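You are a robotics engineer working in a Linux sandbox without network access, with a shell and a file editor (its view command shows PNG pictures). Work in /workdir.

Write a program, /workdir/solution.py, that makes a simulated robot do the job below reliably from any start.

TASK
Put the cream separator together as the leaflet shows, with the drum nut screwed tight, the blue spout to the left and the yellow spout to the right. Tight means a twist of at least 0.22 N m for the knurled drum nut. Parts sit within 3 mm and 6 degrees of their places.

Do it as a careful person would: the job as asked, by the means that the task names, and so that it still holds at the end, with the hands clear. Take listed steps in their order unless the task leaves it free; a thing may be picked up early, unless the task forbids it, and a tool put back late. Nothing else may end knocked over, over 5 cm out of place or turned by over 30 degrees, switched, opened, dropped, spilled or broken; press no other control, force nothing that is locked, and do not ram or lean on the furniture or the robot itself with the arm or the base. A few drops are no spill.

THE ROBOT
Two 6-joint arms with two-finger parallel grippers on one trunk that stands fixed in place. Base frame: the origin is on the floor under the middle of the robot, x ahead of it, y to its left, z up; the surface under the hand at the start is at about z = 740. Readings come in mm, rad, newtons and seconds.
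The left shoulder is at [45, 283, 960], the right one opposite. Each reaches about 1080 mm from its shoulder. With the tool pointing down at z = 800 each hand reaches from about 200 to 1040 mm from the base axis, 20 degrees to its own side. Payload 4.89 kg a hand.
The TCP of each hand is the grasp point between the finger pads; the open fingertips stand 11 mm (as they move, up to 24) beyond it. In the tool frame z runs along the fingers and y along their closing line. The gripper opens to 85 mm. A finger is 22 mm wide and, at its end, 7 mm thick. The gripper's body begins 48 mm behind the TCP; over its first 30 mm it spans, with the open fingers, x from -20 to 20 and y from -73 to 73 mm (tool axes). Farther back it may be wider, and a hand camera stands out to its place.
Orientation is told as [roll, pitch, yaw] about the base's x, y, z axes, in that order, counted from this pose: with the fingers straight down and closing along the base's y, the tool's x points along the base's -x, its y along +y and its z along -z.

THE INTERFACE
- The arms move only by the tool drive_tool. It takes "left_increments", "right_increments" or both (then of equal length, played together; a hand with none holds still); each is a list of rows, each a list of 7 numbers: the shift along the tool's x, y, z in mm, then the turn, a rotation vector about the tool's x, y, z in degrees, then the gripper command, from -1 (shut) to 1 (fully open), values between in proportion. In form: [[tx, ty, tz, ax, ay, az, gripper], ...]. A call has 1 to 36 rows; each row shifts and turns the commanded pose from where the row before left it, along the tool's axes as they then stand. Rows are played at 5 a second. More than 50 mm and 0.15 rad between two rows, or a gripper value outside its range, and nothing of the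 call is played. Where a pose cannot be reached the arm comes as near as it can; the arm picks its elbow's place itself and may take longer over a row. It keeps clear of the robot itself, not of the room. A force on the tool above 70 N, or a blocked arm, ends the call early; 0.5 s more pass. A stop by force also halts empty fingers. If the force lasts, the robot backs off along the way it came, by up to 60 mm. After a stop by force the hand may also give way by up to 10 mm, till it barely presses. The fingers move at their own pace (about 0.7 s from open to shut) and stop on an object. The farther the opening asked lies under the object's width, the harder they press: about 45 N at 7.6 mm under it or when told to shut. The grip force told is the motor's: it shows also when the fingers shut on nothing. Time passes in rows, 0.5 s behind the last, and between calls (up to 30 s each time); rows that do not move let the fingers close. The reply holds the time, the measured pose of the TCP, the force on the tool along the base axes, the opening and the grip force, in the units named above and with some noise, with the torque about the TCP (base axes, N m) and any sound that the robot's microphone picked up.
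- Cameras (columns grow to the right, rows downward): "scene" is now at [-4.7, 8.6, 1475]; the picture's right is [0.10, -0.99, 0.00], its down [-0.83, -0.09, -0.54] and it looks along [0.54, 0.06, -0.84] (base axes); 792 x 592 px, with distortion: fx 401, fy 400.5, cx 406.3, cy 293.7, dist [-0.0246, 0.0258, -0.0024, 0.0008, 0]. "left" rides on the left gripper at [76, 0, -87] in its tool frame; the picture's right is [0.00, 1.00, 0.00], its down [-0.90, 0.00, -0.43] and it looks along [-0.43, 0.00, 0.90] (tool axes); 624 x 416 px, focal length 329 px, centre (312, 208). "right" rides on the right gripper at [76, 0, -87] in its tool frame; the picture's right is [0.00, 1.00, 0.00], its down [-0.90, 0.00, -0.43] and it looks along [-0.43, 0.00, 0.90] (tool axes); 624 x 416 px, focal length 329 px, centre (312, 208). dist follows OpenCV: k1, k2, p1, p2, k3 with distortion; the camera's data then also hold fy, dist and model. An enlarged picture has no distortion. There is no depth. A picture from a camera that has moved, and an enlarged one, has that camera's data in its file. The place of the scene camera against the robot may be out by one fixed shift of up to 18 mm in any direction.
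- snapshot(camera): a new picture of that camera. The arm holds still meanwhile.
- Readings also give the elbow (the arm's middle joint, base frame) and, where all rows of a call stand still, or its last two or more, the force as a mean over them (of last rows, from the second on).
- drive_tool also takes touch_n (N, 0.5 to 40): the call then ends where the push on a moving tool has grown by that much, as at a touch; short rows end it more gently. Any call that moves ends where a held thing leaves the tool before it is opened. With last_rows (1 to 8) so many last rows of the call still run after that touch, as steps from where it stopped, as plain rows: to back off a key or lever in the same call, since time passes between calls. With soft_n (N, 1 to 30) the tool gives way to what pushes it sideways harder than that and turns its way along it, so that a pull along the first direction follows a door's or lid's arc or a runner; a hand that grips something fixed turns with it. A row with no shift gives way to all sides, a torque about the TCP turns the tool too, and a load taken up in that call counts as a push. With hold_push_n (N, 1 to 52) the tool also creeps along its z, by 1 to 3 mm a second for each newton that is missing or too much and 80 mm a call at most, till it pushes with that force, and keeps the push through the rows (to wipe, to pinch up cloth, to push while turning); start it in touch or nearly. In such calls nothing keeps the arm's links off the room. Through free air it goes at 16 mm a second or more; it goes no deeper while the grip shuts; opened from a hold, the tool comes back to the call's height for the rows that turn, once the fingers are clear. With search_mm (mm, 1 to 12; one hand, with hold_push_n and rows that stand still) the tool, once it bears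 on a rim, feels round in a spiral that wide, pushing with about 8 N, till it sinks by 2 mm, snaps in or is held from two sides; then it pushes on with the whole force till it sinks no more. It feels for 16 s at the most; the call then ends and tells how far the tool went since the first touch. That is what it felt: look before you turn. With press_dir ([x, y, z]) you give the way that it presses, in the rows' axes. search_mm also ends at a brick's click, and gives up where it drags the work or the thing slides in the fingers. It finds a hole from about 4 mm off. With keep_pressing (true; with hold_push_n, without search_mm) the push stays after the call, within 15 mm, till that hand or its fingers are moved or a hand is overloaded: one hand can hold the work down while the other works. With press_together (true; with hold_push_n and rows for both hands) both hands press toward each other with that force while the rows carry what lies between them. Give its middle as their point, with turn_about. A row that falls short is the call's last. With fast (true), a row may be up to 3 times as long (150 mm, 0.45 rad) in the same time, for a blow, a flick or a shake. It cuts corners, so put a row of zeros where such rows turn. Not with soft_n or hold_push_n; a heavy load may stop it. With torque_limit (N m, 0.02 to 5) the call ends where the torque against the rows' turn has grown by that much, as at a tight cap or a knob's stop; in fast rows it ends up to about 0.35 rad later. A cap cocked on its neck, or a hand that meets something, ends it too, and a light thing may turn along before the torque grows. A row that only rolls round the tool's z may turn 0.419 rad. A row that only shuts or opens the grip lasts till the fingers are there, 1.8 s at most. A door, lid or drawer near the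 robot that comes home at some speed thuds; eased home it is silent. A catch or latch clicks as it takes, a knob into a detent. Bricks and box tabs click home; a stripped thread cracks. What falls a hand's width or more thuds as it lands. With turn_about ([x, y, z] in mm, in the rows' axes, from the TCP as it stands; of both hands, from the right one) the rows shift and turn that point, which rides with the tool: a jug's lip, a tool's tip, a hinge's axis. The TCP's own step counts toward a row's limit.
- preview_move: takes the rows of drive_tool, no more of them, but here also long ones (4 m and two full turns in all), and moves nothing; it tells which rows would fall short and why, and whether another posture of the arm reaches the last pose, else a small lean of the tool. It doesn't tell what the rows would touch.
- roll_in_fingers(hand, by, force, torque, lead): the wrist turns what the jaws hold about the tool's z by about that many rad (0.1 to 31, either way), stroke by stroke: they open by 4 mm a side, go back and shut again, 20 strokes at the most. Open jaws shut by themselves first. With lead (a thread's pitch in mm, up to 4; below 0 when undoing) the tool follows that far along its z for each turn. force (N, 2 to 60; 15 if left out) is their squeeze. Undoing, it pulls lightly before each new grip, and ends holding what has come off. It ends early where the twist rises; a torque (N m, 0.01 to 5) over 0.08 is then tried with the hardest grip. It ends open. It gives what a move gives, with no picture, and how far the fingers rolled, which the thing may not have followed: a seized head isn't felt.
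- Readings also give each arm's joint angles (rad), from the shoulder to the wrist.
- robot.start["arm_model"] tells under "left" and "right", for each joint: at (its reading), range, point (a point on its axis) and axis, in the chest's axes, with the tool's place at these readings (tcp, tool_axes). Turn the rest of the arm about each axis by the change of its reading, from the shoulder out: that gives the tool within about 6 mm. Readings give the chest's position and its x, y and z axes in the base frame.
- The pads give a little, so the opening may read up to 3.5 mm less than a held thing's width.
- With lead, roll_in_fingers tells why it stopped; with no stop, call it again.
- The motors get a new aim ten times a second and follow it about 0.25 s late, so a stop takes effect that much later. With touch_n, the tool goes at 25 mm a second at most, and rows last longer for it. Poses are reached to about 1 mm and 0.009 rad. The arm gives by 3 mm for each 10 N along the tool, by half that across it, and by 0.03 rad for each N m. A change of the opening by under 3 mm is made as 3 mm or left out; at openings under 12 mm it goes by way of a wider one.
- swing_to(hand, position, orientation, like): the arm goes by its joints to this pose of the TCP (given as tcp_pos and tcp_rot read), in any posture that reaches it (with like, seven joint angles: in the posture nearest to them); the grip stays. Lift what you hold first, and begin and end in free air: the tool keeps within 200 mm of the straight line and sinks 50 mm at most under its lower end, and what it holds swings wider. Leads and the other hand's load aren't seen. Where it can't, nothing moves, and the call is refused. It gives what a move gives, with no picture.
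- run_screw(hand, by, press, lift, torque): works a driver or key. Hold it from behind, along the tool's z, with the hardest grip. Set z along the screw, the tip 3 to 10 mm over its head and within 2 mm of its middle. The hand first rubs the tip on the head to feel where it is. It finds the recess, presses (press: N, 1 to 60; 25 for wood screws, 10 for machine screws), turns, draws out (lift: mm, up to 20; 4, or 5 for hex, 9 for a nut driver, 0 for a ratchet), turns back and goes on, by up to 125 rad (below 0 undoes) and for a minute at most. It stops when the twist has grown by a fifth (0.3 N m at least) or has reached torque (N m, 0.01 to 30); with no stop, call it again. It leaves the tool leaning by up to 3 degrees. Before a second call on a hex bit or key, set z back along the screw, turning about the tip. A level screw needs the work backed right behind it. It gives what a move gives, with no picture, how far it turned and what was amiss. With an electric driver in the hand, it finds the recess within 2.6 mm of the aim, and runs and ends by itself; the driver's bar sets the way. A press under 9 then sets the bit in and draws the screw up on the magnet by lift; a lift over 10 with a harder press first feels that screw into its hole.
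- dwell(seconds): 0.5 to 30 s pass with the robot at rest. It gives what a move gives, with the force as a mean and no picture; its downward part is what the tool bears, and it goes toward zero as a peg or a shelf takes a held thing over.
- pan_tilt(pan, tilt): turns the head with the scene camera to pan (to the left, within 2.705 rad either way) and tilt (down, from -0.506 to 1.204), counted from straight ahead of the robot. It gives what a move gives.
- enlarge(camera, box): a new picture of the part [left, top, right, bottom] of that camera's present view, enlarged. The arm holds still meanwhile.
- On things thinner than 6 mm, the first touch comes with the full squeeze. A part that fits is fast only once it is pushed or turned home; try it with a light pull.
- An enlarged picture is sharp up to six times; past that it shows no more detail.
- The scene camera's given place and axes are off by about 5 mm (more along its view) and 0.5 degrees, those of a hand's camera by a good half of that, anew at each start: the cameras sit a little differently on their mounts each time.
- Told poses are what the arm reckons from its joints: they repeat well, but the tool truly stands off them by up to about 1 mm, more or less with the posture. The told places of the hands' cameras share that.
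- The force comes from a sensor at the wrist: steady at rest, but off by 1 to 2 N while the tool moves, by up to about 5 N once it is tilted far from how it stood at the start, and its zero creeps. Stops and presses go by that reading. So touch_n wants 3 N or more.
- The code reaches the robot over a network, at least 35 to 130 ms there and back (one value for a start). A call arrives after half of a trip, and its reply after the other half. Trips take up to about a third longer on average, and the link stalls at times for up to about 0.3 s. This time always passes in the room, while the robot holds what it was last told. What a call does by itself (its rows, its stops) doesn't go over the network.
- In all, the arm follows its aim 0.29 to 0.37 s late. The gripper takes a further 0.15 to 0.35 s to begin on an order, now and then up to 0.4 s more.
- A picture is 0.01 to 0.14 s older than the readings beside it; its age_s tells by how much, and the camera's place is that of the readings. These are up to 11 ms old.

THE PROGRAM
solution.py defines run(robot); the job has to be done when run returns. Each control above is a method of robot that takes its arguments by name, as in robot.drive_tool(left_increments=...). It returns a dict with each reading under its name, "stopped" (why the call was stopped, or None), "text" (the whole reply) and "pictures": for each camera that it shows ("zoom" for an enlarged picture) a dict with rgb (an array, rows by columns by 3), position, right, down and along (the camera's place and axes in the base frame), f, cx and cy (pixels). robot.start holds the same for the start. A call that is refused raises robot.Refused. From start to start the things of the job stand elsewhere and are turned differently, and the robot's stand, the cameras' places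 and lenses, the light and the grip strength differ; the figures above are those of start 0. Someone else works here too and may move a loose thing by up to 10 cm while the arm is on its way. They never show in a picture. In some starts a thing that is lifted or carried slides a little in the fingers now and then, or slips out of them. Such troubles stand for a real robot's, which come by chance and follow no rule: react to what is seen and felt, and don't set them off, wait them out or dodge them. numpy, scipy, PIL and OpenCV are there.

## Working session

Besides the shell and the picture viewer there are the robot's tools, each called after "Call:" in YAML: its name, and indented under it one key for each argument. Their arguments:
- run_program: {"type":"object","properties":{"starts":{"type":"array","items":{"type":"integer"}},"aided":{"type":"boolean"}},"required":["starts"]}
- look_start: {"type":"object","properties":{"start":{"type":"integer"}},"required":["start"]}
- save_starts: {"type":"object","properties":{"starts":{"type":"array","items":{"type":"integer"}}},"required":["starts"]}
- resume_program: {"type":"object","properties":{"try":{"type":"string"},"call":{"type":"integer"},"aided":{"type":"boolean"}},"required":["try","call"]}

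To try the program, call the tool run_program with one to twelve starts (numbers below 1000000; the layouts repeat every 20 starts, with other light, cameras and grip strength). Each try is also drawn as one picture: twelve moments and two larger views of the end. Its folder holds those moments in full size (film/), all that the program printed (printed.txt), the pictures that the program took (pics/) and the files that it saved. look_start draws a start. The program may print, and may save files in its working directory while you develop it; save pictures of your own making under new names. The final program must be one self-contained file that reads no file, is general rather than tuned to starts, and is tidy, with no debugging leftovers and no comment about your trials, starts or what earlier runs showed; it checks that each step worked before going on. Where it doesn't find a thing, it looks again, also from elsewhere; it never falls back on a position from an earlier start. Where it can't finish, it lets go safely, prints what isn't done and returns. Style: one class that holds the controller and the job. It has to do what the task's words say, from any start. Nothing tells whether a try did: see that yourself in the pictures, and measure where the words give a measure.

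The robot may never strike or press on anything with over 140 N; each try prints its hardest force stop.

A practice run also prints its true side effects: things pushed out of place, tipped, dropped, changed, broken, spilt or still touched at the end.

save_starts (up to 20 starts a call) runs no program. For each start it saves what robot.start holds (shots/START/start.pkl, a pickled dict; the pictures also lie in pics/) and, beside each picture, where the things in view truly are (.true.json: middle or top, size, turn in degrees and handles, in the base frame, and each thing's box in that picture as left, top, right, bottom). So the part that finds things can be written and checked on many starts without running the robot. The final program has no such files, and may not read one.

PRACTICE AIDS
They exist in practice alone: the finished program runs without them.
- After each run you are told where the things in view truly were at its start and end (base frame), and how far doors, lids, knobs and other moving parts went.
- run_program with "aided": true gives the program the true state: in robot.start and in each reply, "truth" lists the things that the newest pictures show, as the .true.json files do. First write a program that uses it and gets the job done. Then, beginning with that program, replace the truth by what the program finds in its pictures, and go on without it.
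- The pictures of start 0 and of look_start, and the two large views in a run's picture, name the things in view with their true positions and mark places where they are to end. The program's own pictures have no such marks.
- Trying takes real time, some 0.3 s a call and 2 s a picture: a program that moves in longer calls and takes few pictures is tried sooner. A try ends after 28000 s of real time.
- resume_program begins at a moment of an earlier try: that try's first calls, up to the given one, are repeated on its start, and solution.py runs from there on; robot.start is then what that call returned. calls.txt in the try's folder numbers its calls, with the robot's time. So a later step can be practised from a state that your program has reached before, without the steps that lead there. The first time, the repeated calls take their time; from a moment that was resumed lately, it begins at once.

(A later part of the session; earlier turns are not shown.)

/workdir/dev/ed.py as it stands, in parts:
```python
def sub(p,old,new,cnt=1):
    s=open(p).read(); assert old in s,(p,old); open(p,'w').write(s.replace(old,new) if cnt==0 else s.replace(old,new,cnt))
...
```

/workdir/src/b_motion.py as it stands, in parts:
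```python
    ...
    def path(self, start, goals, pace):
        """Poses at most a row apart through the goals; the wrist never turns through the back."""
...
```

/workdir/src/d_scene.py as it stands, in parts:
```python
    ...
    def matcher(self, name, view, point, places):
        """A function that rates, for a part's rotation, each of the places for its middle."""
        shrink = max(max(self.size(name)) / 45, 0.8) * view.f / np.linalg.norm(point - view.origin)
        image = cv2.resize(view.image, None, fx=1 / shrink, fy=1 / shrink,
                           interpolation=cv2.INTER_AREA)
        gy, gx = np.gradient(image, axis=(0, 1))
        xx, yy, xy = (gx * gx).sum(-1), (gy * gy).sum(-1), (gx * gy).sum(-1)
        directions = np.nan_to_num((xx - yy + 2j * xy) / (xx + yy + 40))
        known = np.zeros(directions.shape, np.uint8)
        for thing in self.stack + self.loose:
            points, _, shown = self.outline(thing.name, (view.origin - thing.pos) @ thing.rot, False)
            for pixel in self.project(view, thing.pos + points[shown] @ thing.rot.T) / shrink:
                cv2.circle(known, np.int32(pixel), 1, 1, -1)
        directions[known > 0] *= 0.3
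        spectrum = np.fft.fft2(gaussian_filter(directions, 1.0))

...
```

```bash
cd /workdir && cat src/e_look.py src/f_plan.py
```

```text
    # ------------------------------------------------------------------ looking

    def look(self, hand, target=None, radius=0.0):
        """A hand's view, enlarged round a point if one is given."""
        pos, rot = self.pose(hand)
        if target is None:
            picture = self.call('snapshot', camera=hand)['pictures'][hand]
        else:
            local = ((target - pos) @ rot - CAMERA_PLACE) @ CAMERA_AXES
            scale = self.robot.start['pictures'][hand]['f'] / local[2]
            half = int(np.clip(radius * scale / 2, 18, PICTURE[1] / 4)) * np.array([3, 2])
            middle = np.clip(np.round(PICTURE / 2 + local[:2] * scale), half, PICTURE - half)
            box = np.r_[middle - half, middle + half].astype(int).tolist()
            picture = self.call('enlarge', camera=hand, box=box)['pictures']['zoom']
        return self.make_view(hand, picture, pos, self.state[hand + '_width'])

    def look_at(self, thing, margin):
        radius, height = self.size(thing.name)
        if 'spout' in thing.name:
            radius = PARTS[thing.name].bar[-1][0]
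        return self.look(self.hand, self.middle(thing), max(radius, 0.45 * height) * 1.1 + margin)

    def visit(self, target, distance, yaw=0.0, tilt=0.0, aside=0.0):
        """Aims the working hand's camera at a point, from farther if need be. Tells if it could."""
        hand, rot = self.hand, self.tool(yaw, tilt)
        for extra in (0, 40, 80, 130):
            pose = target - rot @ (CAMERA_PLACE + CAMERA_AXES @ [aside, 0, distance + extra]), rot
            if (self.clearance(hand, [pose], 85, self.stack + self.loose) > 10
                    and self.reachable(hand, [pose])):
                self.travel(hand, *pose, 85)
                return True
        return False

    def top(self):
        """The height of the separator as far as it is built."""
        return max((t.pos[2] + self.size(t.name)[1] for t in self.stack), default=TABLE)

    def to_fit(self):
        return ORDER[max(len(self.stack) - 1, 0):]

    def missing(self):
        """The names of the parts that are neither fitted nor found."""
        return list((Counter(self.to_fit()) - Counter(t.name for t in self.loose)).elements())

    def overhead(self):
        """A height at which a hand clears everything, also a part that sits astray."""
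        return max(1070, self.top() + self.size(self.to_fit()[0])[1] + 60)

    def survey(self, shift):
        """Views of the whole table, taken by both hands from above."""
        height = self.overhead()
        self.move({hand: [(np.r_[pos[:2], height], rot)] for hand, (pos, rot) in self.aim.items()})
        self.opening = {hand: 85.0 for hand in SIDE}
        views = []
        for x, y in ((430, 210), (690, 210), (690, -50), (430, -50)):
            self.move({hand: [(np.array([x - abs(shift) / 2, y + shift + 270 * side, height]),
                               self.tool(0, -20))] for hand, side in SIDE.items()})
            views += [self.look(hand) for hand in SIDE]
        return views

    def calibrate_hand(self, hand):
        """Calibrates a hand's camera on the motor. Gives its views and the motor's place in them."""
        self.use(hand)
        motor, views = self.stack[0], []
        rim = motor.pos + self.size('motor')[1] * UP
        for stand in STANDS:
            if len(views) < 4 and self.visit(rim, *stand):
                views.append(self.look(hand, rim, 85))
        if len(views) < 3 or not self.visit(rim, 140):
            raise RuntimeError(f'the {hand} hand does not reach the motor')
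        views.append(self.look(hand, rim, 85))
        self.offsets[hand], place, misfit = self.calibrate(views, motor.pos)
        if misfit > 0.3:
            raise RuntimeError('the pictures of the motor disagree')
        self.axis[hand] = self.fit('motor', views[-1:], place, LEVEL, NEAR).pos[:2]
        return views, place

    def find_motor(self, shift):
        """Finds the table, the leaflet and the motor, and calibrates. Gives the survey's views."""
        self.offsets = {hand: np.zeros(6) for hand in SIDE}
        self.loose = []
        views = self.survey(shift)
        self.cloth = {hand: self.table_colour([v for v in views if v.hand == hand]) for hand in SIDE}
        self.stack = self.identify(views, ['motor'], [])
        if not self.stack:
            raise RuntimeError('the motor was not found')
        self.edges_of_table = self.trace_table(views)
        self.leaflet = self.trace_leaflet(views, self.stack)
        (left, place), (right, other) = [self.calibrate_hand(hand) for hand in SIDE]
        motor = self.stack[0]
        motor.pos, motor.off = (place + other) / 2, np.zeros(2)
        turns = [rot for rot in (self.aligned(motor, v) for v in left + right) if rot is not None]
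        if not turns or np.linalg.norm(place - other) > 4:
            raise RuntimeError('the motor could not be measured')
        for view in views:
            self.mount(view, self.offsets[view.hand])
        motor.rot = min(turns, key=lambda rot: sum(self.between(rot, turn, 180) for turn in turns))
        motor.rot = self.label_side(motor, views + left + right)
        return views

    def measure_motor(self, facing):
        """Looks anew where the empty motor stands; facing is about where it should face."""
        hand, motor = self.hand, self.stack[0]
        for distance, reach in ((340, 125), (140, 12)):
            rim = motor.pos + self.size('motor')[1] * UP
            self.visit(rim, distance)
            view = self.look(hand, rim, 75 + reach)
            motor.pos = self.candidates('motor', view, motor.pos, LEVEL, reach, distance / 300)[0][1]
        seen = self.fit('motor', [view], motor.pos, LEVEL, NEAR)
        rot = self.aligned(seen, view)
        if rot is None or seen.match < 0.4:
            raise RuntimeError('the motor is lost')
        moved = seen.pos[:2] - self.axis[hand]
        self.axis = {side: axis + moved for side, axis in self.axis.items()}
        motor.pos = np.r_[self.axis[hand], TABLE]
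        motor.rot = self.turn('z', facing + self.wrap(self.heading(rot) - facing, 180))

    def take_stock(self, views=None):
        """Finds all parts that are still to be fitted, looking again for any that it misses."""
        self.loose = []
        for shift in SURVEY_SHIFTS:
            views = views or self.survey(shift)
            self.loose += self.identify(views, self.missing(), self.stack + self.loose)
            self.leaflet = self.trace_leaflet(views, self.stack + self.loose)
            self.board = self.board or [thing.pos[:2] for thing in self.loose
                                        if thing.name in ('seal', 'stopper')]
            if self.to_fit()[0] in self.missing():
                self.confirm(self.to_fit()[0])
            for name in self.missing():
                spots = [*self.suspects(name, views)]
                spots += [np.r_[self.stack[0].pos[:2], self.top() - down] for down in (0, 75)]
                any(self.examine(name, spot + 0.7 * min(self.size(name)) * UP) for spot in spots)
            if not self.missing():
                break
            views = None

    def examine(self, name, point):
        """Looks from several sides for a part that lies anyhow near a point; notes it if found."""
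        self.use('left' if point[1] > 40 else 'right')
        views = []
        for yaw, tilt in ((0, -20), (-70, 5), (70, 5), (0, 5), (-120, 0), (120, 0), (0, 25)):
            if len(views) < 3 and self.visit(point, 230, yaw, tilt):
                views.append(self.look(self.hand, point, 0.6 * max(self.size(name)) + 55))
        seen = self.recognise(name, views, point) if len(views) > 1 else None
        self.loose += [seen] if seen else []
        return seen is not None

    def standing(self, thing):
        """Whether a part stands upright in one of its usual ways."""
        rests = PARTS[thing.name].rests
        return self.lean(thing.rot) < 3 and any(abs(thing.pos[2] - TABLE - r) < 2 for r in rests)

    def locate(self, thing):
        """A loose part's pose from a close picture, or None if it isn't there."""
        name, view = thing.name, self.look_at(thing, 15)
        if self.standing(thing):
            fits = []
            for rest in PARTS[name].rests:
                pos = np.r_[thing.pos[:2], TABLE + rest]
                pos = self.candidates(name, view, pos, LEVEL, 16, 0.5)[0][1]
                fits.append(self.fit(name, [view], pos, self.turn('z', self.heading(thing.rot)),
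                                     (2, 2, 0.5, 0, 0, 0)))
            seen = max(fits, key=lambda fit: fit.match)
        else:
            seen = self.fit(name, [view], thing.pos, thing.rot, (2.5, 2.5, 0.7, 1.2, 1.2, 1.2),
                            (self.middle(thing), LEVEL), self.lean(thing.rot) > 25)
        if seen.match < 0.45:
            return None
        if PARTS[name].bar and self.lean(seen.rot) < 25:
            rot = self.aligned(seen, view)
            if rot is not None and (name == 'base' or self.between(rot, thing.rot) < 8):
                seen.rot = rot
        return seen

    def between(self, rot, other, period=360):
        return abs(self.wrap(self.heading(rot) - self.heading(other), period))

    def forget(self, thing):
        self.loose = [other for other in self.loose if other is not thing]

    def search(self, thing):
        """Looks for a part that is not as it seemed: nearby, closely, then all over the table."""
        self.forget(thing)
        self.visit(thing.pos * [1, 1, 0] + TABLE * UP, self.overhead() - 650, 0, -15)
        found = self.identify([self.look(self.hand)], [thing.name], self.stack + self.loose)
        if found and 8 < np.linalg.norm(found[0].pos - thing.pos) < 150:
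            self.loose += found
        elif not self.examine(thing.name, self.middle(thing)):
            self.mistaken.append(thing)
            self.take_stock()

    # ------------------------------------------------------------------ planning

    def seats(self, name):
        """The poses in which a part may end up in the separator."""
        support = next(thing for thing in self.stack if thing.name == SEATS[name].on)
        pos = np.r_[self.axis[self.hand] + 0.6 * support.off, TABLE + SEATS[name].height]
        if name == 'disc':
            pos[2] += DISC_PITCH * sum(thing.name == name for thing in self.stack)
        facing = self.heading(self.stack[0].rot)
        headings = {'base': [facing, facing + 180], 'blue spout': [facing / 2 + 135],
                    'yellow spout': [facing / 2 - 45]}.get(name, range(0, 360, 15))
        return [Record(name=name, pos=pos, rot=self.turn('z', heading)) for heading in headings]

    def astray(self, thing):
        """Whether a part sits about upright on the separator."""
        return np.linalg.norm((thing.pos - self.stack[0].pos)[:2]) < 15 and self.lean(thing.rot) < 25

    def usual_holds(self, name):
        """The grips in which a part is seated. A hold is the part's pose in the tool frame."""
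        grip, holds = GRIPS[name], []
        for tilt, side in product(grip.tilts, (1, -1) if grip.wall else (0,)):
            rot = self.tool(0, tilt)
            corner = -11 * np.sign(tilt) * rot[:, 0] * (1 if grip.wall else UP)
            pos = [0, side * grip.wall, grip.height] + corner - self.tip(grip.width) * rot[:, 2]
            holds.append(Record(name=name, pos=-pos @ rot, rot=rot.T, tilt=tilt, side=side,
                                width=grip.width, opening=grip.opening, release=grip.release,
                                entry=(self.size(name)[1] - grip.height + 9) * rot[2],
                                usual=True, cost=abs(tilt) / 6))
        return holds

    @cache
    def other_holds(self, name):
        """Grips from all sides, wherever the fingers fit round the part."""
        holds = []
        for (wall, height, width), tilt, off, depth, side in product(
                GRIPS[name].others, range(-180, 180, 15), (0, -7, 7), (11, 5), (1, -1)):
            rot, opening = self.tool(0, tilt), min(width + 16, 85)
            pos = [0, side * wall, height] - rot @ [off, 0, self.tip(width) - depth]
            hold = Record(name=name, pos=-pos @ rot, rot=rot.T, tilt=tilt, width=width,
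                          side=side * np.sign(wall), opening=opening, release=opening,
                          entry=np.array([0, 0, -45.0]), usual=False,
                          cost=2 + abs(off) / 7 + (11 - depth) / 6)
            hands = [self.hand_balls(round(gap)) - [0, 0, back, 0] for gap, back in
                     ((width + 5, 0), (opening, 0), (opening, 15), (opening, 30), (opening, 45))]
            if (wall or side > 0) and all(
                    (self.distance(hold, balls[:, :3]) - balls[:, 3]).min() > 0.5 for balls in hands):
                holds.append(hold)
        return holds

    def landing(self, hold):
        """The least lean at which a part in a hold can be left on the table, and the tool's tilt."""
        for lean, sense in product(GRIPS[hold.name].leans, (1, -1)):
            tilt = self.wrap(hold.tilt - lean * sense * (np.sign(hold.tilt) or 1))
            if -80 <= tilt <= 50:
                part = self.carried(hold, (TABLE * UP, self.tool(0, tilt)))
                body = self.part_balls(hold.name)
                sink = self.over_table(self.placed(body[body[:, 3] == 0], part.pos, part.rot))
                balls = np.vstack([self.placed(self.hand_balls(round(gap)), (TABLE - sink) * UP,
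                                               self.tool(0, tilt))
                                   for gap in (hold.width, hold.opening)])
                if self.over_table(balls) > 0.3 and self.over_table(balls[balls[:, 3] > 12]) > 7:
                    return lean, tilt
        return None

    @staticmethod
    def holding_at(held, thing):
        """The tool's pose that brings a held part to a pose."""
        rot = thing.rot @ held.rot.T
        return thing.pos - rot @ held.pos, rot

    def ways(self, thing, holds):
        """All ways to take a part in these holds, the plainest first."""
        axis, ways = thing.rot[:, 2], []
        frame = (self.turn('z', np.degrees(np.arctan2(axis[1], axis[0])))
                 @ self.turn('y', self.lean(thing.rot)))
        away = np.r_[(thing.pos - self.stack[0].pos)[:2], 0]
        away /= max(np.linalg.norm(away), 1)
        for spin in range(0, 360, 15):
            turned = frame @ self.turn('z', spin)
            for hold in holds:
                rot = turned @ hold.rot.T
                lean, wall = self.lean(rot @ TOOL_DOWN), hold.side * rot[:, 1]
                on_tube = 'spout' in thing.name and wall @ thing.rot[:, 0] > 0.88
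                if lean > 65 or abs(self.yaw(rot)) > 136 or on_tube:
                    continue
                cost = hold.cost + abs(self.yaw(rot)) / 60 + (lean / 25) ** 2 + 6 * abs(rot[2, 1])
                if thing.name == 'seal' and self.astray(thing):
                    # A seal that has caught on the base's step can be pinched only on its high side.
                    cost -= 200 * wall[2]
                ways += [Record(hold=hold, rot=rot, out=away * out, cost=cost + out / 15, room={})
                         for out in ((0, 25, 55) if hold.usual else (0,))]
        return sorted(ways, key=lambda way: way.cost)

    def approach(self, thing, way):
        """The tool's poses from the close look down to the grasp."""
        axis = way.rot @ way.hold.rot[:, 2]
        rot = Rotation.from_rotvec(np.cross(axis, thing.rot[:, 2])).as_matrix() @ way.rot
        pos = thing.pos - rot @ way.hold.pos
        over = pos + rot @ way.hold.entry
        hover = over + way.out + 12 * UP - (65 if way.hold.usual else 35) * rot[:, 2]
        return [(hover, rot), (over + way.out, rot), (over, rot), (pos, rot)]

    @staticmethod
    def escape(grasp, way, rise):
        pos, rot = grasp
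        return [(pos + 8 * UP, rot), (pos + 8 * UP + way.out, rot), (pos + rise * UP + way.out, rot)]

    def room(self, hand, thing, way):
        """The least gap to anything else while a part is taken in this way."""
        hold, poses = way.hold, self.approach(thing, way)
        others = [other for other in self.loose if other is not thing]
        others += [] if hold.usual and self.astray(thing) else self.stack
        board = self.bottom(thing) < TABLE + 3
        gap = self.clearance(hand, poses[-1:], hold.width, others, board)
        if gap > 0:
            down = self.path(poses[0], poses, 20)
            gap = min(gap, self.clearance(hand, down, hold.opening, others, board))
        if gap > 0:
            up = poses[-1:] + self.path(poses[-1], self.escape(poses[-1], way, 150), 12)
            lifted = self.gaps(self.sweep(hand, up, hold.width, self.in_tool(thing, poses[-1])),
                               others, board)
            # A part that lies against another one may stay that close to it.
            gap = gap if lifted.min() > lifted[0] - 2 else min(gap, lifted.min() + 3)
        return gap

    def onto_seat(self, hand, held, hold, yaw):
        """The handiest pose of the tool that seats a held part, or None."""
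        poses = [self.holding_at(held, seat) for seat in self.seats(held.name)]
        others = [thing for thing in self.loose if not self.astray(thing)]
        others += [] if hold.usual else self.stack
        for pose in sorted(poses, key=lambda pose: abs(self.yaw(pose[1]) - yaw / 2)):
            if abs(self.yaw(pose[1])) < 140 and self.clearance(hand, [pose], 50, others) > 5:
                return pose
        return None

    def onto_table(self, hand, held, hold, yaw):
        """A pose of the tool that leaves a held part on a free spot of the table, or None."""
        front, _, right, left = self.edges_of_table
        spots = np.array([(x, y, TABLE + 10, 0) for x in np.arange(front + 110, 660, 20)
                          for y in np.arange(right + 150, left - 150, 20)])
        others = self.stack + self.loose
        free = self.gaps(spots[:, None], others) - max(self.size(held.name))
        merit = (np.minimum(free, 55) - 0.04 * abs(spots[:, 1] - 260 * SIDE[hand])
                 - 0.08 * abs(spots[:, 0] - 470))
        yaws = sorted(range(-135, 136, 15), key=lambda option: abs(option - yaw))
        for spot, option in product(spots[np.argsort(-merit)[:45:3], :3], yaws):
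            rot = self.tool(option, self.landing(hold)[1])
            part = self.carried(held, (spot, rot))
            pos = 2 * spot - self.middle(part)
            pos[2] = spot[2] + TABLE - self.bottom(part)
            poses = [(pos, rot), (pos + rot @ hold.entry, rot), (pos + 60 * UP, rot)]
            if (self.clearance(hand, poses, hold.opening, others) > 6
                    and self.gaps(self.sweep(hand, poses[::2], hold.width, held), others).min() > 8):
                return pos, rot
        return None

    def plan(self, thing, holds, onto):
        """Chooses a way to take a part so that it gets onto its target, and frees a hand for it."""
        divide = 40 - 90 * SIDE.get(self.hand, 0)
        hands = sorted(SIDE, key=lambda hand: SIDE[hand] * (divide - thing.pos[1]))
        ways, tries = self.ways(thing, holds), 0
        for margin, hand, way in product((14, 7, 2), hands, ways):
            if hand not in way.room:
                way.room[hand] = self.room(hand, thing, way)
            if way.room[hand] < margin:
                continue
            way.room[hand], tries = -1, tries + 1
            poses = self.approach(thing, way)
            release = onto(hand, self.in_tool(thing, poses[-1]), way.hold, self.yaw(way.rot))
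            if release is not None:
                self.use(hand)
                high = [(pos + 130 * UP, rot) for pos, rot in (poses[-1], release)]
                if self.reachable(hand, high[:1] + poses + high + [release]):
                    return way
            if tries > 80:
                break
        return None

    def plan_seating(self, thing):
        """A way to take a part straight to its seat, or None."""
        holds = self.usual_holds(thing.name) if self.lean(thing.rot) < 25 else []
        if thing.name == 'stopper':
            holds += [hold for hold in self.other_holds('stopper') if abs(hold.tilt) <= 60]
        return self.plan(thing, holds, self.onto_seat)

    def plan_shift(self, thing):
        """A way to move a part to a free spot that leaves it more upright, or None."""
        holds = []
        for hold in self.usual_holds(thing.name) + self.other_holds(thing.name):
            landing = self.landing(hold)
            if landing and landing[0] < max(self.lean(thing.rot) - 25, 1):
                extra = min(landing[0], 70) / 8 + (landing[1] / 40) ** 2
                holds.append(Record(**{**vars(hold), 'cost': hold.cost + extra}))
        return self.plan(thing, holds, self.onto_table)
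```

```bash
cd /workdir && cat src/g_job.py; cat dev/build.sh dev/trace.py dev/vlib.py dev/ed.py
```

```text
    # ------------------------------------------------------------------ handling

    def holding(self):
        width = self.hold.width
        return abs(self.state[self.hand + '_width'] - width) < min(3.5, width / 2)

    def take(self, name):
        """Picks a part up to seat it; where needed it first rights it or makes room for it."""
        for _ in range(10):
            things = sorted((thing for thing in self.loose if thing.name == name),
                            key=lambda thing: np.linalg.norm((thing.pos - self.stack[0].pos)[:2]))
            if not things:
                raise RuntimeError(f'the {name} was not found')
            nearest = sorted(self.loose, key=lambda other: self.distance(other, self.middle(things[0])))
            blocking = [other for other in nearest if other.name != name][:2]
            options = ([(thing, self.plan_seating) for thing in things]
                       + [(thing, self.plan_shift) for thing in things + blocking])
            for thing, planner in options:
                way = planner(thing)
                if way:
                    break
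            else:
                raise RuntimeError(f'there is no room to take the {name}')
            if self.pick(thing, way):
                if planner == self.plan_seating:
                    return
                self.set_down()
        raise RuntimeError(f'the {name} could not be gripped')

    def pick(self, thing, way):
        """Looks at a part from close by and lifts it. If that fails, it finds out where it is."""
        hand = self.hand
        self.travel(hand, *self.approach(thing, way)[0], way.hold.opening)
        seen = self.locate(thing)
        if seen is None:
            self.search(thing)
            return False
        changed = np.linalg.norm(seen.pos - thing.pos) > 7
        thing.pos, thing.rot = seen.pos, seen.rot
        if changed:
            return False
        if not self.clasp(thing, way):
            self.search(thing)
            return False
        self.forget(thing)
        if thing.name == 'nut' and self.astray(thing):
            self.unscrew()
        self.move({hand: self.escape(self.aim[hand], way, 25)}, 15)
        return True

    def clasp(self, thing, way):
        """Goes down on a part and grips it; comes back up if it isn't between the fingers."""
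        hand, poses = self.hand, self.approach(thing, way)
        pos, rot = poses[-1]
        self.hold = way.hold
        self.move({hand: poses[1:3]}, 30)
        touched = self.feel(hand, pos, rot, gentle=6)
        if self.pose(hand)[0][2] < pos[2] + 2.5:
            if touched:
                self.move({hand: [(self.aim[hand][0] + 0.7 * UP, rot)]})
            held = self.in_tool(thing, self.pose(hand))
            if self.gauge(held, NEAR).match > 0.35:
                self.grip(hand, 0)
                if self.holding():
                    held.pos[1] = way.hold.pos[1]
                    self.load = held
                    return True
                self.grip(hand, way.hold.opening)
        self.move({hand: poses[2::-1]}, 30)
        return False

    def gauge(self, held, *plays):
        """A part's pose in the tool frame from a picture, by the first play that explains it."""
        view = self.look_at(self.carried(held, self.pose(self.hand)), 8)
        thing = self.carried(held, view.tool)
        tips = view.tool[0] + self.tip(self.hold.width) * view.tool[1][:, 2], view.tool[1]
        best = None
        for play in plays:
            seen = self.fit(held.name, [view], thing.pos, thing.rot, play, tips, not self.hold.usual)
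            best = seen if best is None or seen.match > best.match + 0.08 else best
            if best.match > 0.7:
                break
        return Record(**vars(self.in_tool(best, view.tool)), match=best.match)

    def lower(self):
        """Carries the held part over the separator and feels it down onto its seat."""
        hand, name, hold = self.hand, self.load.name, self.hold
        firm = (1, 0.6, 1, 0, 0, 0) if hold.usual and not hold.side else (1.5, 1, 1.5, 2.5, 2.5, 2)
        rise = self.top() + 16 - self.seats(name)[0].pos[2]
        release = self.onto_seat(hand, self.load, hold, self.yaw(self.aim[hand][1]))
        if release is None:
            raise RuntimeError(f'there is no room to seat the {name}')
        pos, rot = release
        self.travel(hand, pos + rise * UP, rot)
        for _ in range(3):
            held = self.gauge(self.load, firm, np.add(firm, (2, 0, 3, 1, 4, 0)))
            if not self.holding() or held.match < 0.3:
                raise RuntimeError(f'the {name} has slipped')
            self.load = held
            pos, rot = min((self.holding_at(held, seat) for seat in self.seats(name)),
                           key=lambda pose: abs(self.yaw(pose[1]) - self.yaw(rot)))
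            self.move({hand: [(pos + (rise - 8) * UP, rot)]})
            # The palm meets the spindle before the lowest discs are down; they slide the rest.
            end = max(pos[2], self.top() - 48) if name == 'disc' else pos[2]
            touched = self.feel(hand, np.r_[pos[:2], end - 7], rot, gentle=16,
                                soft_n=2.5 + self.lean(rot @ TOOL_DOWN) / 8)
            spare = {'seal': 7, 'nut': NUT_TRAVEL + 2}.get(name, 3)
            if not self.holding() or touched and self.pose(hand)[0][2] < end + spare:
                return
            self.move({hand: [(pos + rise * UP, rot)]}, 15)
        raise RuntimeError(f'the {name} does not go onto its seat')

    def roll(self, **arguments):
        stopped = self.call('roll_in_fingers', hand=self.hand, force=15, **arguments)['stopped']
        self.aim[self.hand] = self.pose(self.hand)
        return stopped or ''

    def tighten(self):
        """Screws the nut down until it resists with the torque asked."""
        for _ in range(4):
            stopped = self.roll(by=9.0, torque=NUT_TORQUE, lead=2.0)
            if stopped:
                break
        self.tight = 'torque asked' in stopped

    def unscrew(self):
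        self.tight = False
        self.roll(by=-25.0, lead=-2.0)
        if not self.holding():
            raise RuntimeError('the nut does not come off')

    def let_go(self):
        """Opens the fingers and draws them out and up."""
        hand, part = self.hand, self.carried(self.load, self.aim[self.hand])
        self.load = None
        self.grip(hand, self.hold.release)
        pos, rot = self.aim[hand]
        out = rot @ self.hold.entry
        slow = self.path(self.aim[hand], [(pos + out * 10 / np.linalg.norm(out), rot)], 5)
        pos = pos + out
        height = max(self.top(), part.pos[2] + max(self.size(part.name)), pos[2] - 20) + 40
        self.move({hand: slow + [(pos, rot), (np.r_[pos[:2], height], rot)]}, 25)

    def set_down(self):
        """Leaves the held part on a free spot of the table."""
        hand = self.hand
        release = self.onto_table(hand, self.load, self.hold, self.yaw(self.aim[hand][1]))
        if release is None:
            raise RuntimeError(f'there is no room to put the {self.load.name} down')
        pos, rot = release
        self.travel(hand, pos + 25 * UP, rot)
        self.feel(hand, pos - 6 * UP, rot, gentle=16)
        part = self.carried(self.load, self.pose(hand))
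        self.let_go()
        if self.lean(part.rot) < 70:
            part.pos[2], part.rot = TABLE, self.turn('z', self.heading(part.rot))
        self.loose.append(part)

    def empty_hand(self):
        """Ends a grip safely, wherever it stands."""
        if self.load and self.holding():
            try:
                if not self.landing(self.hold):
                    raise RuntimeError(f'the {self.load.name} cannot be stood on the table')
                self.set_down()
            except RuntimeError:
                if self.load and self.holding():
                    pos, rot = self.aim[self.hand]
                    self.feel(self.hand, np.r_[pos[:2], TABLE], rot)
        if self.load:
            self.let_go()

    # ------------------------------------------------------------------ checking

    def inspect(self, name, yaw):
        """A part's pose on the separator from a picture taken above it, or None if it is not there."""
        seat = self.seats(name)[0]
        radius, height = self.size(name)
        above = max(self.top(), seat.pos[2] + height) + 40 + 1.1 * radius
        self.travel(self.hand, np.r_[seat.pos[:2], above], self.tool(yaw), 85)
        view = self.look_at(seat, 12)
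        least, close = SEATS[name].shows, (1.5, 1.5, 1.5, 1.5, 1.5, 0)
        if name == self.stack[-1].name:
            least = max(least, self.fit(name, [view], seat.pos - DISC_PITCH * UP, LEVEL, close).match)
        for rise, play in ((0, close), (4, (4, 4, 5, 4, 4, 0))):
            seen = self.fit(name, [view], seat.pos + rise * UP, seat.rot, play)
            steel = PARTS[name].tints[0][2] == 'steel'
            if seen.match * (1 if steel else self.likeness(name, view, seen.pos, seen.rot)) > least:
                break
        else:
            return None
        askew = 0
        if PARTS[name].bar:
            rot = self.aligned(seen, view)
            seen.rot = seen.rot if rot is None else rot
            askew = 90 if rot is None else self.between(rot, seat.rot, 180 if name == 'base' else 360)
        off, seen.off = seen.pos - seat.pos, seen.pos[:2] - self.axis[self.hand]
        seen.seated = (np.hypot(*off[:2]) < (5 if name == 'float' else 2.7) and abs(off[2]) < 2.7
                       and askew < 3.5 and (name != 'nut' or self.tight)
                       and self.lean(seen.rot) < (1.5 if name == 'seal' else 3.5))
        return seen

    def confirm(self, name):
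        """Looks for a part on its seat, also from other sides, and notes it if it is there."""
        first = 0 if 'spout' in name else np.clip(self.yaw(self.aim[self.hand][1]), -45, 45)
        sightings = []
        for yaw in (first, first + 70, first - 70):
            seen = self.inspect(name, yaw)
            if seen and seen.seated:
                seen.pos[2] = self.seats(name)[0].pos[2]
                self.stack.append(seen)
                return True
            sightings += [seen] if seen else []
        if len(sightings) > 1:
            self.loose.append(max(sightings, key=lambda seen: seen.match))
        return False

    # ------------------------------------------------------------------ the job

    def face_motor(self):
        """Turns the motor's label to the front, pushing its lugs round with open fingers."""
        hand, motor = self.hand, self.stack[0]
        for _ in range(5):
            facing = self.heading(motor.rot)
            angle = self.wrap(-90 - facing)
            if abs(angle) < 3.5:
                return
            sense = np.sign(angle)
            sweep = angle + 17 * sense
            first = self.wrap(facing + 90 - 35 * sense + sweep / 2, 180) - sweep / 2
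            pos = motor.pos + (SEATS['base'].height + 0.7 + self.tip(73)) * UP
            self.travel(hand, pos + 50 * UP, self.tool(first), 73)
            self.feel(hand, pos, self.tool(first), gentle=8)
            seen = self.fit('motor', [self.look(hand)], motor.pos, LEVEL, (1.5, 1.5, 1, 0, 0, 0))
            if seen.match > 0.3 and self.pose(hand)[0][2] < pos[2] + 3:
                pos = np.r_[pos[:2], self.aim[hand][0][2]]
                yaws = np.r_[np.linspace(first, first + sweep, int(abs(sweep) / 5) + 2),
                             first + sweep - 5 * sense * np.arange(4)]
                self.drive({hand: [(pos, self.tool(yaw)) for yaw in yaws]})
                facing += angle
            self.move({hand: [(pos + 50 * UP, self.aim[hand][1])]}, 20)
            self.measure_motor(facing)
        raise RuntimeError('the motor could not be turned to the front')

    def prepare(self):
        """Finds the motor and the parts, and turns the motor to the front."""
        for shift in SURVEY_SHIFTS:
            try:
                self.take_stock(self.find_motor(shift))
                return self.face_motor()
            except RuntimeError as error:
                print(f'Trouble: {error}.')
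        raise RuntimeError('the motor could not be made ready')

    def install(self, name):
        """Fits a part and checks that it sits in its place."""
        self.take(name)
        self.lower()
        if name == 'nut':
            self.tighten()
        self.let_go()
        if not self.confirm(name):
            raise RuntimeError(f'the {name} is not on its seat')

    def recover(self):
        """After a mishap, finds out anew where the parts are and how far the separator stands."""
        self.empty_hand()
        built = len(self.stack)
        self.take_stock()
        if len(self.stack) > built or any(map(self.astray, self.loose)):
            return
        if built == 1:
            self.measure_motor(self.heading(self.stack[0].rot))
            self.face_motor()
        elif not self.confirm(self.stack.pop().name):
            self.take_stock()

    def build(self):
        """Fits all parts in the leaflet's order; what goes wrong is put right and tried again."""
        self.prepare()
        mishaps = []
        while self.to_fit():
            try:
                if mishaps and not mishaps[-1].mended:
                    self.recover()
                    mishaps[-1].mended = True
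                else:
                    self.install(self.to_fit()[0])
            except RuntimeError as error:
                print(f'Trouble: {error}.')
                mishaps.append(Record(step=len(self.stack), mended=False))
                if len(mishaps) > 12 or sum(m.step == len(self.stack) for m in mishaps) > 4:
                    raise

    def assemble(self):
        try:
            self.build()
            print('The separator is assembled.')
        except (RuntimeError, self.robot.Refused) as error:
            print(f'Stopped: {error}. Not fitted: {", ".join(self.to_fit())}.')
        try:
            self.empty_hand()
            for hand in SIDE:
                self.park(hand)
        except (RuntimeError, self.robot.Refused) as error:
            print(f'The hands could not be drawn back: {error}.')


def run(robot):
    SeparatorJob(robot).assemble()
#!/bin/bash
# build.sh final | dev [state.pkl [recover]]   (EXTRA=file appends an experiment)
cd /workdir
cat src/a_head.py src/b_motion.py <(echo) src/c_vision.py <(echo) src/d_scene.py <(echo) src/e_look.py src/f_plan.py src/g_job.py | awk 'NF==0{b++;next}{n=(b>0)?((($0~/^(class|def) /))?2:1):0; for(i=0;i<n;i++)print ""; b=0; print}' > solution.py
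if [ "$1" = dev ]; then
  cat dev/trace.py $EXTRA >> solution.py
  if [ -n "$2" ]; then echo "RESUME='$(base64 -w0 $2)'" >> solution.py; else echo "RESUME=None" >> solution.py; fi
  echo "RECOVER='$3'" >> solution.py
fi
python3 -m py_compile solution.py && wc -l solution.py


# ---- development tracing (not part of the final program)
import pickle as _pk, time as _tm, traceback as _tb
from PIL import Image as _Im
np.set_printoptions(suppress=True, precision=1, linewidth=200)
_NM={'separator motor':'motor','drum base':'base','rubber seal':'seal','cone disc':'disc','parting disc':'parting disc','drum hood':'hood','skim milk spout':'blue spout','cream spout':'yellow spout','float chamber':'chamber','float':'float','milk bowl':'bowl','milk stopper':'stopper','knurled drum nut':'nut'}
def _f(x):
    if isinstance(x,Record) and hasattr(x,'hold'): return f"<way yaw{SeparatorJob.yaw(x.rot):.0f} lean{SeparatorJob.lean(x.rot@TOOL_DOWN):.0f} hold t{x.hold.tilt} w{x.hold.width} {'usual' if x.hold.usual else x.hold.pos} out{np.linalg.norm(x.out):.0f}>"
    if isinstance(x,Record) and hasattr(x,'pos'):
        s=f"<{x.name} {np.round(x.pos,1)} h{SeparatorJob.heading(x.rot):.1f} l{SeparatorJob.lean(x.rot):.1f}"
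        return s+(f" m{x.match:.2f}>" if hasattr(x,'match') else '>')
    if isinstance(x,Record): return '<view>'
    if isinstance(x,(list,tuple)): return '['+', '.join(map(_f,x))+']' if not(len(x) and isinstance(x[0],Record) and hasattr(x[0],'image')) else '<views>'
    if isinstance(x,np.ndarray) and x.shape==(3,3): return f'R(yaw{SeparatorJob.yaw(x):.0f} lean{SeparatorJob.lean(x@TOOL_DOWN):.0f})'
    if isinstance(x,np.ndarray): return str(np.round(x,1))
    if isinstance(x,float): return f'{x:.2f}'
    return str(x)[:70]
class Traced(SeparatorJob):
    n=0; pics=0; ctx=[]; truth=None; last_pic=None
    def say(self,*a):
        line=' '.join([f"[{self.state['clock']:.0f}s c{self.n}]",*map(str,a)])
        open('log.txt','a').write(line+'\n')
        if any(k in line for k in('heard','search','set_down','examine','] end')) or 'STOP' in line and 'torque asked' not in line: print(line[:120])
    def call(self,control,**k):
        r=super().call(control,**k); self.n+=1
        if r.get('truth') is not None: self.truth=r['truth']
        if control!='preview_move':
            heard=[l for l in r['text'].split('\n') if l.startswith('heard')]
            if heard: self.say('   ',heard)
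            if r.get('stopped') and 'as was asked' not in r['stopped']: self.say('   STOP',r['stopped'][:150])
        elif 'every row is in reach' not in r: self.say('   preview',r['text'][:200].replace('\n',' '))
        if control=='roll_in_fingers': self.say('   roll',r.get('fingers rolled'),r.get('strokes'),self.pose(k['hand'])[0])
        return r
    def make_view(self,hand,picture,tcp,width):
        self.pics+=1; tag=f"v{self.pics:03d}_{self.ctx[-1] if self.ctx else ''}".replace(' ','-'); self.last_pic=tag
        p={k:v for k,v in picture.items() if k!='rgb'}
        p.update(hand=hand,tcp=(tcp,self.pose(hand)[1]),width=width,truth=self.truth,offsets=self.offsets[hand],cloth=self.cloth,load=self.load and vars(self.load),stack=[vars(t) for t in self.stack],loose=[vars(t) for t in self.loose],table=self.edges_of_table,leaflet=self.leaflet,board=self.board)
        _pk.dump(p,open(tag+'.pkl','wb')); _Im.fromarray(picture['rgb']).save(tag+'.png')
        return super().make_view(hand,picture,tcp,width)
    def true(self,thing):
        c=[t for t in self.truth or [] if _NM.get(t['name'])==thing.name]
        if not c: return ''
        mid=thing.pos+thing.rot@[29*('spout' in thing.name),0,self.size(thing.name)[1]/2]
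        t=min(c,key=lambda t:np.linalg.norm(np.array(t['centre'])-mid))
        return f"| true-est {np.round(np.array(t['centre'])-mid,1)} yaw{t['yaw']} tilt{t['tilt']}"
    def save_state(self):
        d={k:v for k,v in vars(self).items() if k not in('robot','state','truth') and not callable(v)}
        def plain(v):
            if isinstance(v,Record): return {'__rec':{k:plain(x) for k,x in vars(v).items()}}
            if isinstance(v,list): return [plain(x) for x in v]
            return v
        _pk.dump({k:plain(v) for k,v in d.items()},open(f'state_c{self.n:04d}.pkl','wb'))
    def feel(self,hand,pos,rot,*a,**k):
        r=super().feel(hand,pos,rot,*a,**k)
        self.say('  feel','touch' if r else 'free',f"at {self.pose(hand)[0]} vs goal {self.pose(hand)[0]-pos} F{self.state[hand+'_wrist_force']} w{self.state[hand+'_width']}")
        return r
    def restore(self):
        def rec(v):
            if isinstance(v,dict) and '__rec' in v: return Record(**{k:rec(x) for k,x in v['__rec'].items()})
            if isinstance(v,list): return [rec(x) for x in v]
            return v
        import base64
        vars(self).update({k:rec(v) for k,v in _pk.loads(base64.b64decode(RESUME)).items()})
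        self.robot.start.setdefault('pictures',{})
        for h in SIDE: self.robot.start['pictures'].setdefault(h,{'f':self.__dict__.get('f0',{}).get(h,328.6)})
def _wrap(name):
    def method(self,*a,**k):
        what=next((x.name if isinstance(x,Record) else x for x in a if isinstance(x,Record) and hasattr(x,'name') or isinstance(x,str) and x in PARTS),self.load.name if self.load else '')
        if name in('install','recover'): self.say('=====',name,what); self.save_state()
        self.ctx.append(name+'_'+what); t=_tm.process_time()
        try: r=getattr(SeparatorJob,name)(self,*a,**k)
        except Exception as e:
            if not hasattr(e,'told'): self.say(name,'RAISED',repr(e)[:200]); e.told=1
            raise
        finally: self.ctx.pop()
        extra=''
        if name in('locate','inspect','recognise'): extra=(self.true(r) if r else '')+' '+str(self.last_pic)+(' NOTSEATED' if name=='inspect' and not(r and r.seated) else '')
        if name=='gauge':
            before=a[0]; extra=f'm{r.match:.2f} d_in_tool {np.round(r.pos-before.pos,1)} {np.round(np.degrees(Rotation.from_matrix(r.rot@before.rot.T).as_rotvec()),1)} '+self.true(self.carried(r,self.pose(self.hand)))+' '+self.last_pic
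            self.say('  gauge',extra); return r
        if name=='locate': a=()
        if name.startswith('plan'): extra=self.hand
        if name=='take_stock': extra=' '.join(f'{t.name[:4]}({t.pos[0]:.0f},{t.pos[1]:.0f}){getattr(t,"match",0):.2f}' for t in self.loose)+f' leaflet {np.array(self.leaflet)} table {np.array(self.edges_of_table)}'; a=()
        if name in('find_motor','face_motor','measure_motor'): extra=_f(self.stack[0])+self.true(self.stack[0])+str(self.axis)
        if name not in('install','take','survey','recover'): self.say(' ',name,_f(list(a)) if a else '','->',_f(r),extra,f'cpu{_tm.process_time()-t:.1f}' if _tm.process_time()-t>2 else '')
        return r
    setattr(Traced,name,method)
for _n in 'install recover take plan_seating plan_shift locate search gauge inspect grip find_motor take_stock face_motor survey calibrate set_down measure_motor examine recognise'.split(): _wrap(_n)
def run(robot):
    job=Traced(robot)
    try:
        if RESUME: job.restore(); job.prepare=(job.recover if RECOVER else lambda: None)
        else: job.f0={h:robot.start['pictures'][h]['f'] for h in SIDE}
        job.assemble()
    except Exception: _tb.print_exc(file=__import__('sys').stdout)
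    job.say('end')
import pickle,numpy as np,cv2,time,glob,json,sys,os
from PIL import Image
np.set_printoptions(suppress=True,precision=2,linewidth=170)
exec(''.join(open(f).read()+'\n' for f in sorted(glob.glob('/workdir/src/*.py'))))
NM={'separator motor':'motor','drum base':'base','rubber seal':'seal','cone disc':'disc','parting disc':'parting disc','drum hood':'hood','skim milk spout':'blue spout','cream spout':'yellow spout','float chamber':'chamber','float':'float','milk bowl':'bowl','milk stopper':'stopper','knurled drum nut':'nut'}
def job():
    return SeparatorJob(Record(start=pickle.load(open('/workdir/shots/0/start.pkl','rb'))))
def ld(j,f,w=None):
    p=pickle.load(open(f if f.endswith('.pkl') else f+'.pkl','rb')); p.setdefault('rgb',None)
    if p['rgb'] is None: p['rgb']=np.array(Image.open(f.replace('.pkl','')+'.png').convert('RGB'))
    if 'offsets' in p and getattr(j,'own',True): j.offsets[p['hand']]=p['offsets']
    if p.get('cloth'): j.cloth=p['cloth']
    v=j.make_view(p['hand'],p,p['tcp'][0],p.get('width',85) if w is None else w); v.p=p; return v
def truth(V):
    out=[]
    for v in V:
        for t in v.p['truth'] or []:
            if t['name'] in NM:
                c=np.array(t['centre'][:2],float)
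                if 'spout' in t['name']: a=np.radians(t['yaw']); c-=29*np.array([np.cos(a),np.sin(a)])
                if not any(np.linalg.norm(c-o[1])<5 and o[0]==NM[t['name']] for o in out): out.append((NM[t['name']],c,t))
    return out
def draw(j,v,things,out=None,k=1,whole=False):
    im=np.nan_to_num(v.image,nan=120).astype(np.uint8); im=(im*.5+v.p['rgb']*.5).astype(np.uint8) if hasattr(v,'p') else im
    im=cv2.resize(im,None,fx=k,fy=k,interpolation=cv2.INTER_CUBIC)
    for t in things:
        P,_,ok=j.outline(t.name,(v.origin-t.pos)@t.rot,whole); ok[:,::2]=False
        for u in j.project(v,t.pos+P[ok]@t.rot.T)*k:
            if 0<=u[0]<im.shape[1] and 0<=u[1]<im.shape[0]: im[int(u[1]),int(u[0])]=(255,0,255)
    if out: Image.fromarray(im).save(out)
    return im
def sheet(ims,cols=3,out='/workdir/t.png'):
    ims=list(ims); h=max(i.shape[0] for i in ims); w=max(i.shape[1] for i in ims)
    ims=[np.pad(i,((0,h-i.shape[0]),(0,w-i.shape[1]),(0,0))) for i in ims]
    while len(ims)%cols: ims.append(ims[0]*0)
    Image.fromarray(np.vstack([np.hstack(ims[i:i+cols]) for i in range(0,len(ims),cols)])).save(out)
def surveyed(run,first=0):
    """job with calibrated survey views of a run"""
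    j=job(); fs=sorted(glob.glob(f'/workdir/runs/{run}/v*.pkl'))
    V=[ld(j,f) for f in [f for f in fs if 'survey' in f][first:][:8]]
    for f in fs[::-1]:
        p=pickle.load(open(f,'rb'))
        if not j.offsets[p['hand']].any(): j.offsets[p['hand']]=p['offsets']
    for v in V: j.mount(v,j.offsets[v.hand])
    j.cloth={h:j.table_colour([v for v in V if v.hand==h]) for h in SIDE}
    return j,V
def sub(p,old,new,cnt=1):
    s=open(p).read(); assert old in s,(p,old); open(p,'w').write(s.replace(old,new) if cnt==0 else s.replace(old,new,cnt))
def between(p,a,b,new):
    s=open(p).read(); i=s.index(a); k=s.index(b,i) if b else len(s); open(p,'w').write(s[:i]+new+s[k:])
A,B,C,D,E,F,G=('/workdir/src/'+f for f in('a_head.py','b_motion.py','c_vision.py','d_scene.py','e_look.py','f_plan.py','g_job.py'))
T='/workdir/dev/trace.py'
```

```bash
cd /workdir && python3 - <<'E'
import sys; sys.path.insert(0,'dev')
from ed import *
sub(D,"gy, gx = np.gradient(image, axis=(0, 1))\n        xx, yy, xy = (gx * gx).sum(-1), (gy * gy).sum(-1), (gx * gy).sum(-1)\n        directions = np.nan_to_num((xx - yy + 2j * xy) / (xx + yy + 40))",
"gy, gx = np.nan_to_num(np.gradient(image, axis=(0, 1)))\n        xx, yy, xy = (gx * gx).sum(-1), (gy * gy).sum(-1), (gx * gy).sum(-1)\n        directions = (xx - yy + 2j * xy) / (xx + yy + 40)")
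E
dev/build.sh dev; ls runs/023_start0 | grep -v '^v'
```

```text
1749 solution.py
calls.txt
film
film.png
log.txt
pics
printed.txt
solution.py
state_c0045.pkl
state_c0126.pkl
state_c0211.pkl
```

Call:
run_program:
  starts: [1,3]
  aided: true

```text
start 1: the program ran to its end; ended at 768 s after 380 calls; force stops 0; side effects: none; picture: runs/024_start1/film.png
truly, at the start (base frame, mm): separator motor middle [470.0, 100.0, 792.0], turned -90.0 degrees; drum base middle [318.0, -71.0, 799.0], turned 28.0 degrees; rubber seal middle [274.0, 165.0, 759.0], turned -94.0 degrees; cone disc middle [471.0, -67.0, 753.0], turned -161.0 degrees; cone disc middle [611.0, 146.0, 753.0], turned 12.0 degrees; cone disc middle [453.0, -165.0, 753.0], turned -75.0 degrees; cone disc middle [591.0, -80.0, 753.0], turned 178.0 degrees; cone disc middle [603.0, 50.0, 753.0], turned 124.0 degrees; cone disc middle [583.0, -220.0, 753.0], turned -7.0 degrees; parting disc middle [583.0, -372.0, 755.0], turned 113.0 degrees; drum hood middle [438.0, -356.0, 786.0], turned -91.0 degrees; skim milk spout middle [418.0, 470.0, 777.0], turned 93.0 degrees; cream spout middle [308.0, -305.0, 763.0], turned -85.0 degrees; float chamber middle [499.0, 293.0, 771.0], turned -89.0 degrees; float middle [389.0, 220.0, 752.0], turned -96.0 degrees; milk bowl middle [725.0, 329.0, 781.0], turned -157.0 degrees
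truly, at the end (base frame, mm): separator motor middle [470.0, 100.0, 792.0], turned -90.0 degrees; drum base middle [470.0, 100.0, 873.0], turned 91.0 degrees; rubber seal middle [470.0, 101.0, 825.0], turned -122.0 degrees; cone disc middle [470.0, 101.0, 856.0], turned -173.0 degrees; cone disc middle [470.0, 100.0, 848.0], turned 16.0 degrees; cone disc middle [470.0, 101.0, 872.0], turned -104.0 degrees; cone disc middle [470.0, 101.0, 864.0], turned 179.0 degrees; cone disc middle [470.0, 100.0, 840.0], turned 127.0 degrees; cone disc middle [470.0, 101.0, 880.0], turned -6.0 degrees; skim milk spout middle [469.0, 129.0, 875.0], turned 93.0 degrees; cream spout middle [471.0, 71.0, 907.0], turned -90.0 degrees; float chamber middle [470.0, 100.0, 941.0], turned -89.0 degrees; float middle [470.0, 99.0, 953.0], turned -94.0 degrees; milk bowl middle [470.0, 100.0, 1005.0], turned -154.0 degrees; milk stopper middle [470.0, 100.0, 1023.0], turned -100.0 degrees; knurled drum nut middle [470.0, 100.0, 927.0], turned 87.0 degrees
[206s c120]    STOP stopped in row 9 (right hand): the held thing left the tool; the commanded pose is now the measured 
Trouble: stopped in row 9 (right hand): the held thing left the tool; the commanded pose is now the measured one.
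[306s c179]     ['heard: thud']
[306s c179]    STOP stopped in row 11 (right hand): the held thing left the tool; the commanded pose is now the measured
Trouble: stopped in row 11 (right hand): the held thing left the tool; the commanded pose is now the measured one.
The separator is assembled.
[768s c380] end

start 3: the program ran to its end; ended at 182 s after 102 calls; force stops 0; side effects: none; picture: runs/024_start3/film.png
truly, at the start (base frame, mm): separator motor middle [504.0, 102.0, 792.0], turned -179.0 degrees; drum base middle [338.0, -59.0, 799.0], turned 39.0 degrees; rubber seal middle [295.0, 183.0, 759.0], turned -93.0 degrees; cone disc middle [456.0, -74.0, 753.0], turned -110.0 degrees; cone disc middle [461.0, -169.0, 753.0], turned 90.0 degrees; cone disc middle [450.0, -274.0, 753.0], turned -152.0 degrees; cone disc middle [589.0, -28.0, 753.0], turned -90.0 degrees; cone disc middle [545.0, -108.0, 753.0], turned -78.0 degrees; cone disc middle [583.0, -224.0, 753.0], turned -79.0 degrees; parting disc middle [561.0, -416.0, 755.0], turned 109.0 degrees; drum hood middle [392.0, -455.0, 786.0], turned -75.0 degrees; skim milk spout middle [309.0, 440.0, 777.0], turned 96.0 degrees; cream spout middle [321.0, -270.0, 763.0], turned -89.0 degrees; float chamber middle [578.0, 286.0, 771.0], turned -82.0 degrees; float middle [450.0, 282.0, 752.0], turned -1.0 degrees; milk bowl middle [514.0, 525.0, 781.0], turned -161.0 degrees
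truly, at the end (base frame, mm): separator motor middle [505.0, 103.0, 792.0], turned -91.0 degrees; drum base middle [310.0, -49.0, 799.0], turned 81.0 degrees; rubber seal middle [295.0, 183.0, 759.0], turned -93.0 degrees; cone disc middle [456.0, -74.0, 753.0], turned -110.0 degrees; cone disc middle [461.0, -169.0, 753.0], turned 90.0 degrees; cone disc middle [450.0, -274.0, 753.0], turned -152.0 degrees; cone disc middle [589.0, -28.0, 753.0], turned -90.0 degrees; cone disc middle [545.0, -108.0, 753.0], turned -78.0 degrees; cone disc middle [583.0, -224.0, 753.0], turned -79.0 degrees; parting disc middle [561.0, -416.0, 755.0], turned 109.0 degrees; drum hood middle [392.0, -455.0, 786.0], turned -75.0 degrees; skim milk spout middle [309.0, 440.0, 777.0], turned 96.0 degrees; cream spout middle [321.0, -270.0, 763.0], turned -89.0 degrees; float chamber middle [578.0, 286.0, 771.0], turned -82.0 degrees; float middle [450.0, 282.0, 752.0], turned -1.0 degrees; milk bowl middle [514.0, 525.0, 781.0], turned -161.0 degrees
Trouble: the base does not go onto its seat.
[142s c81]   set_down  -> None  
Trouble: the right arm fell short.
Trouble: the left arm fell short.
Trouble: the left arm fell short.
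Trouble: the right arm fell short.
Stopped: the right arm fell short. Not fitted: base, seal, disc, disc, disc, disc, disc, disc, parting disc, hood, nut, blue spout, yellow spout, chamber, float, bowl, stopper.
[182s c102] end
```

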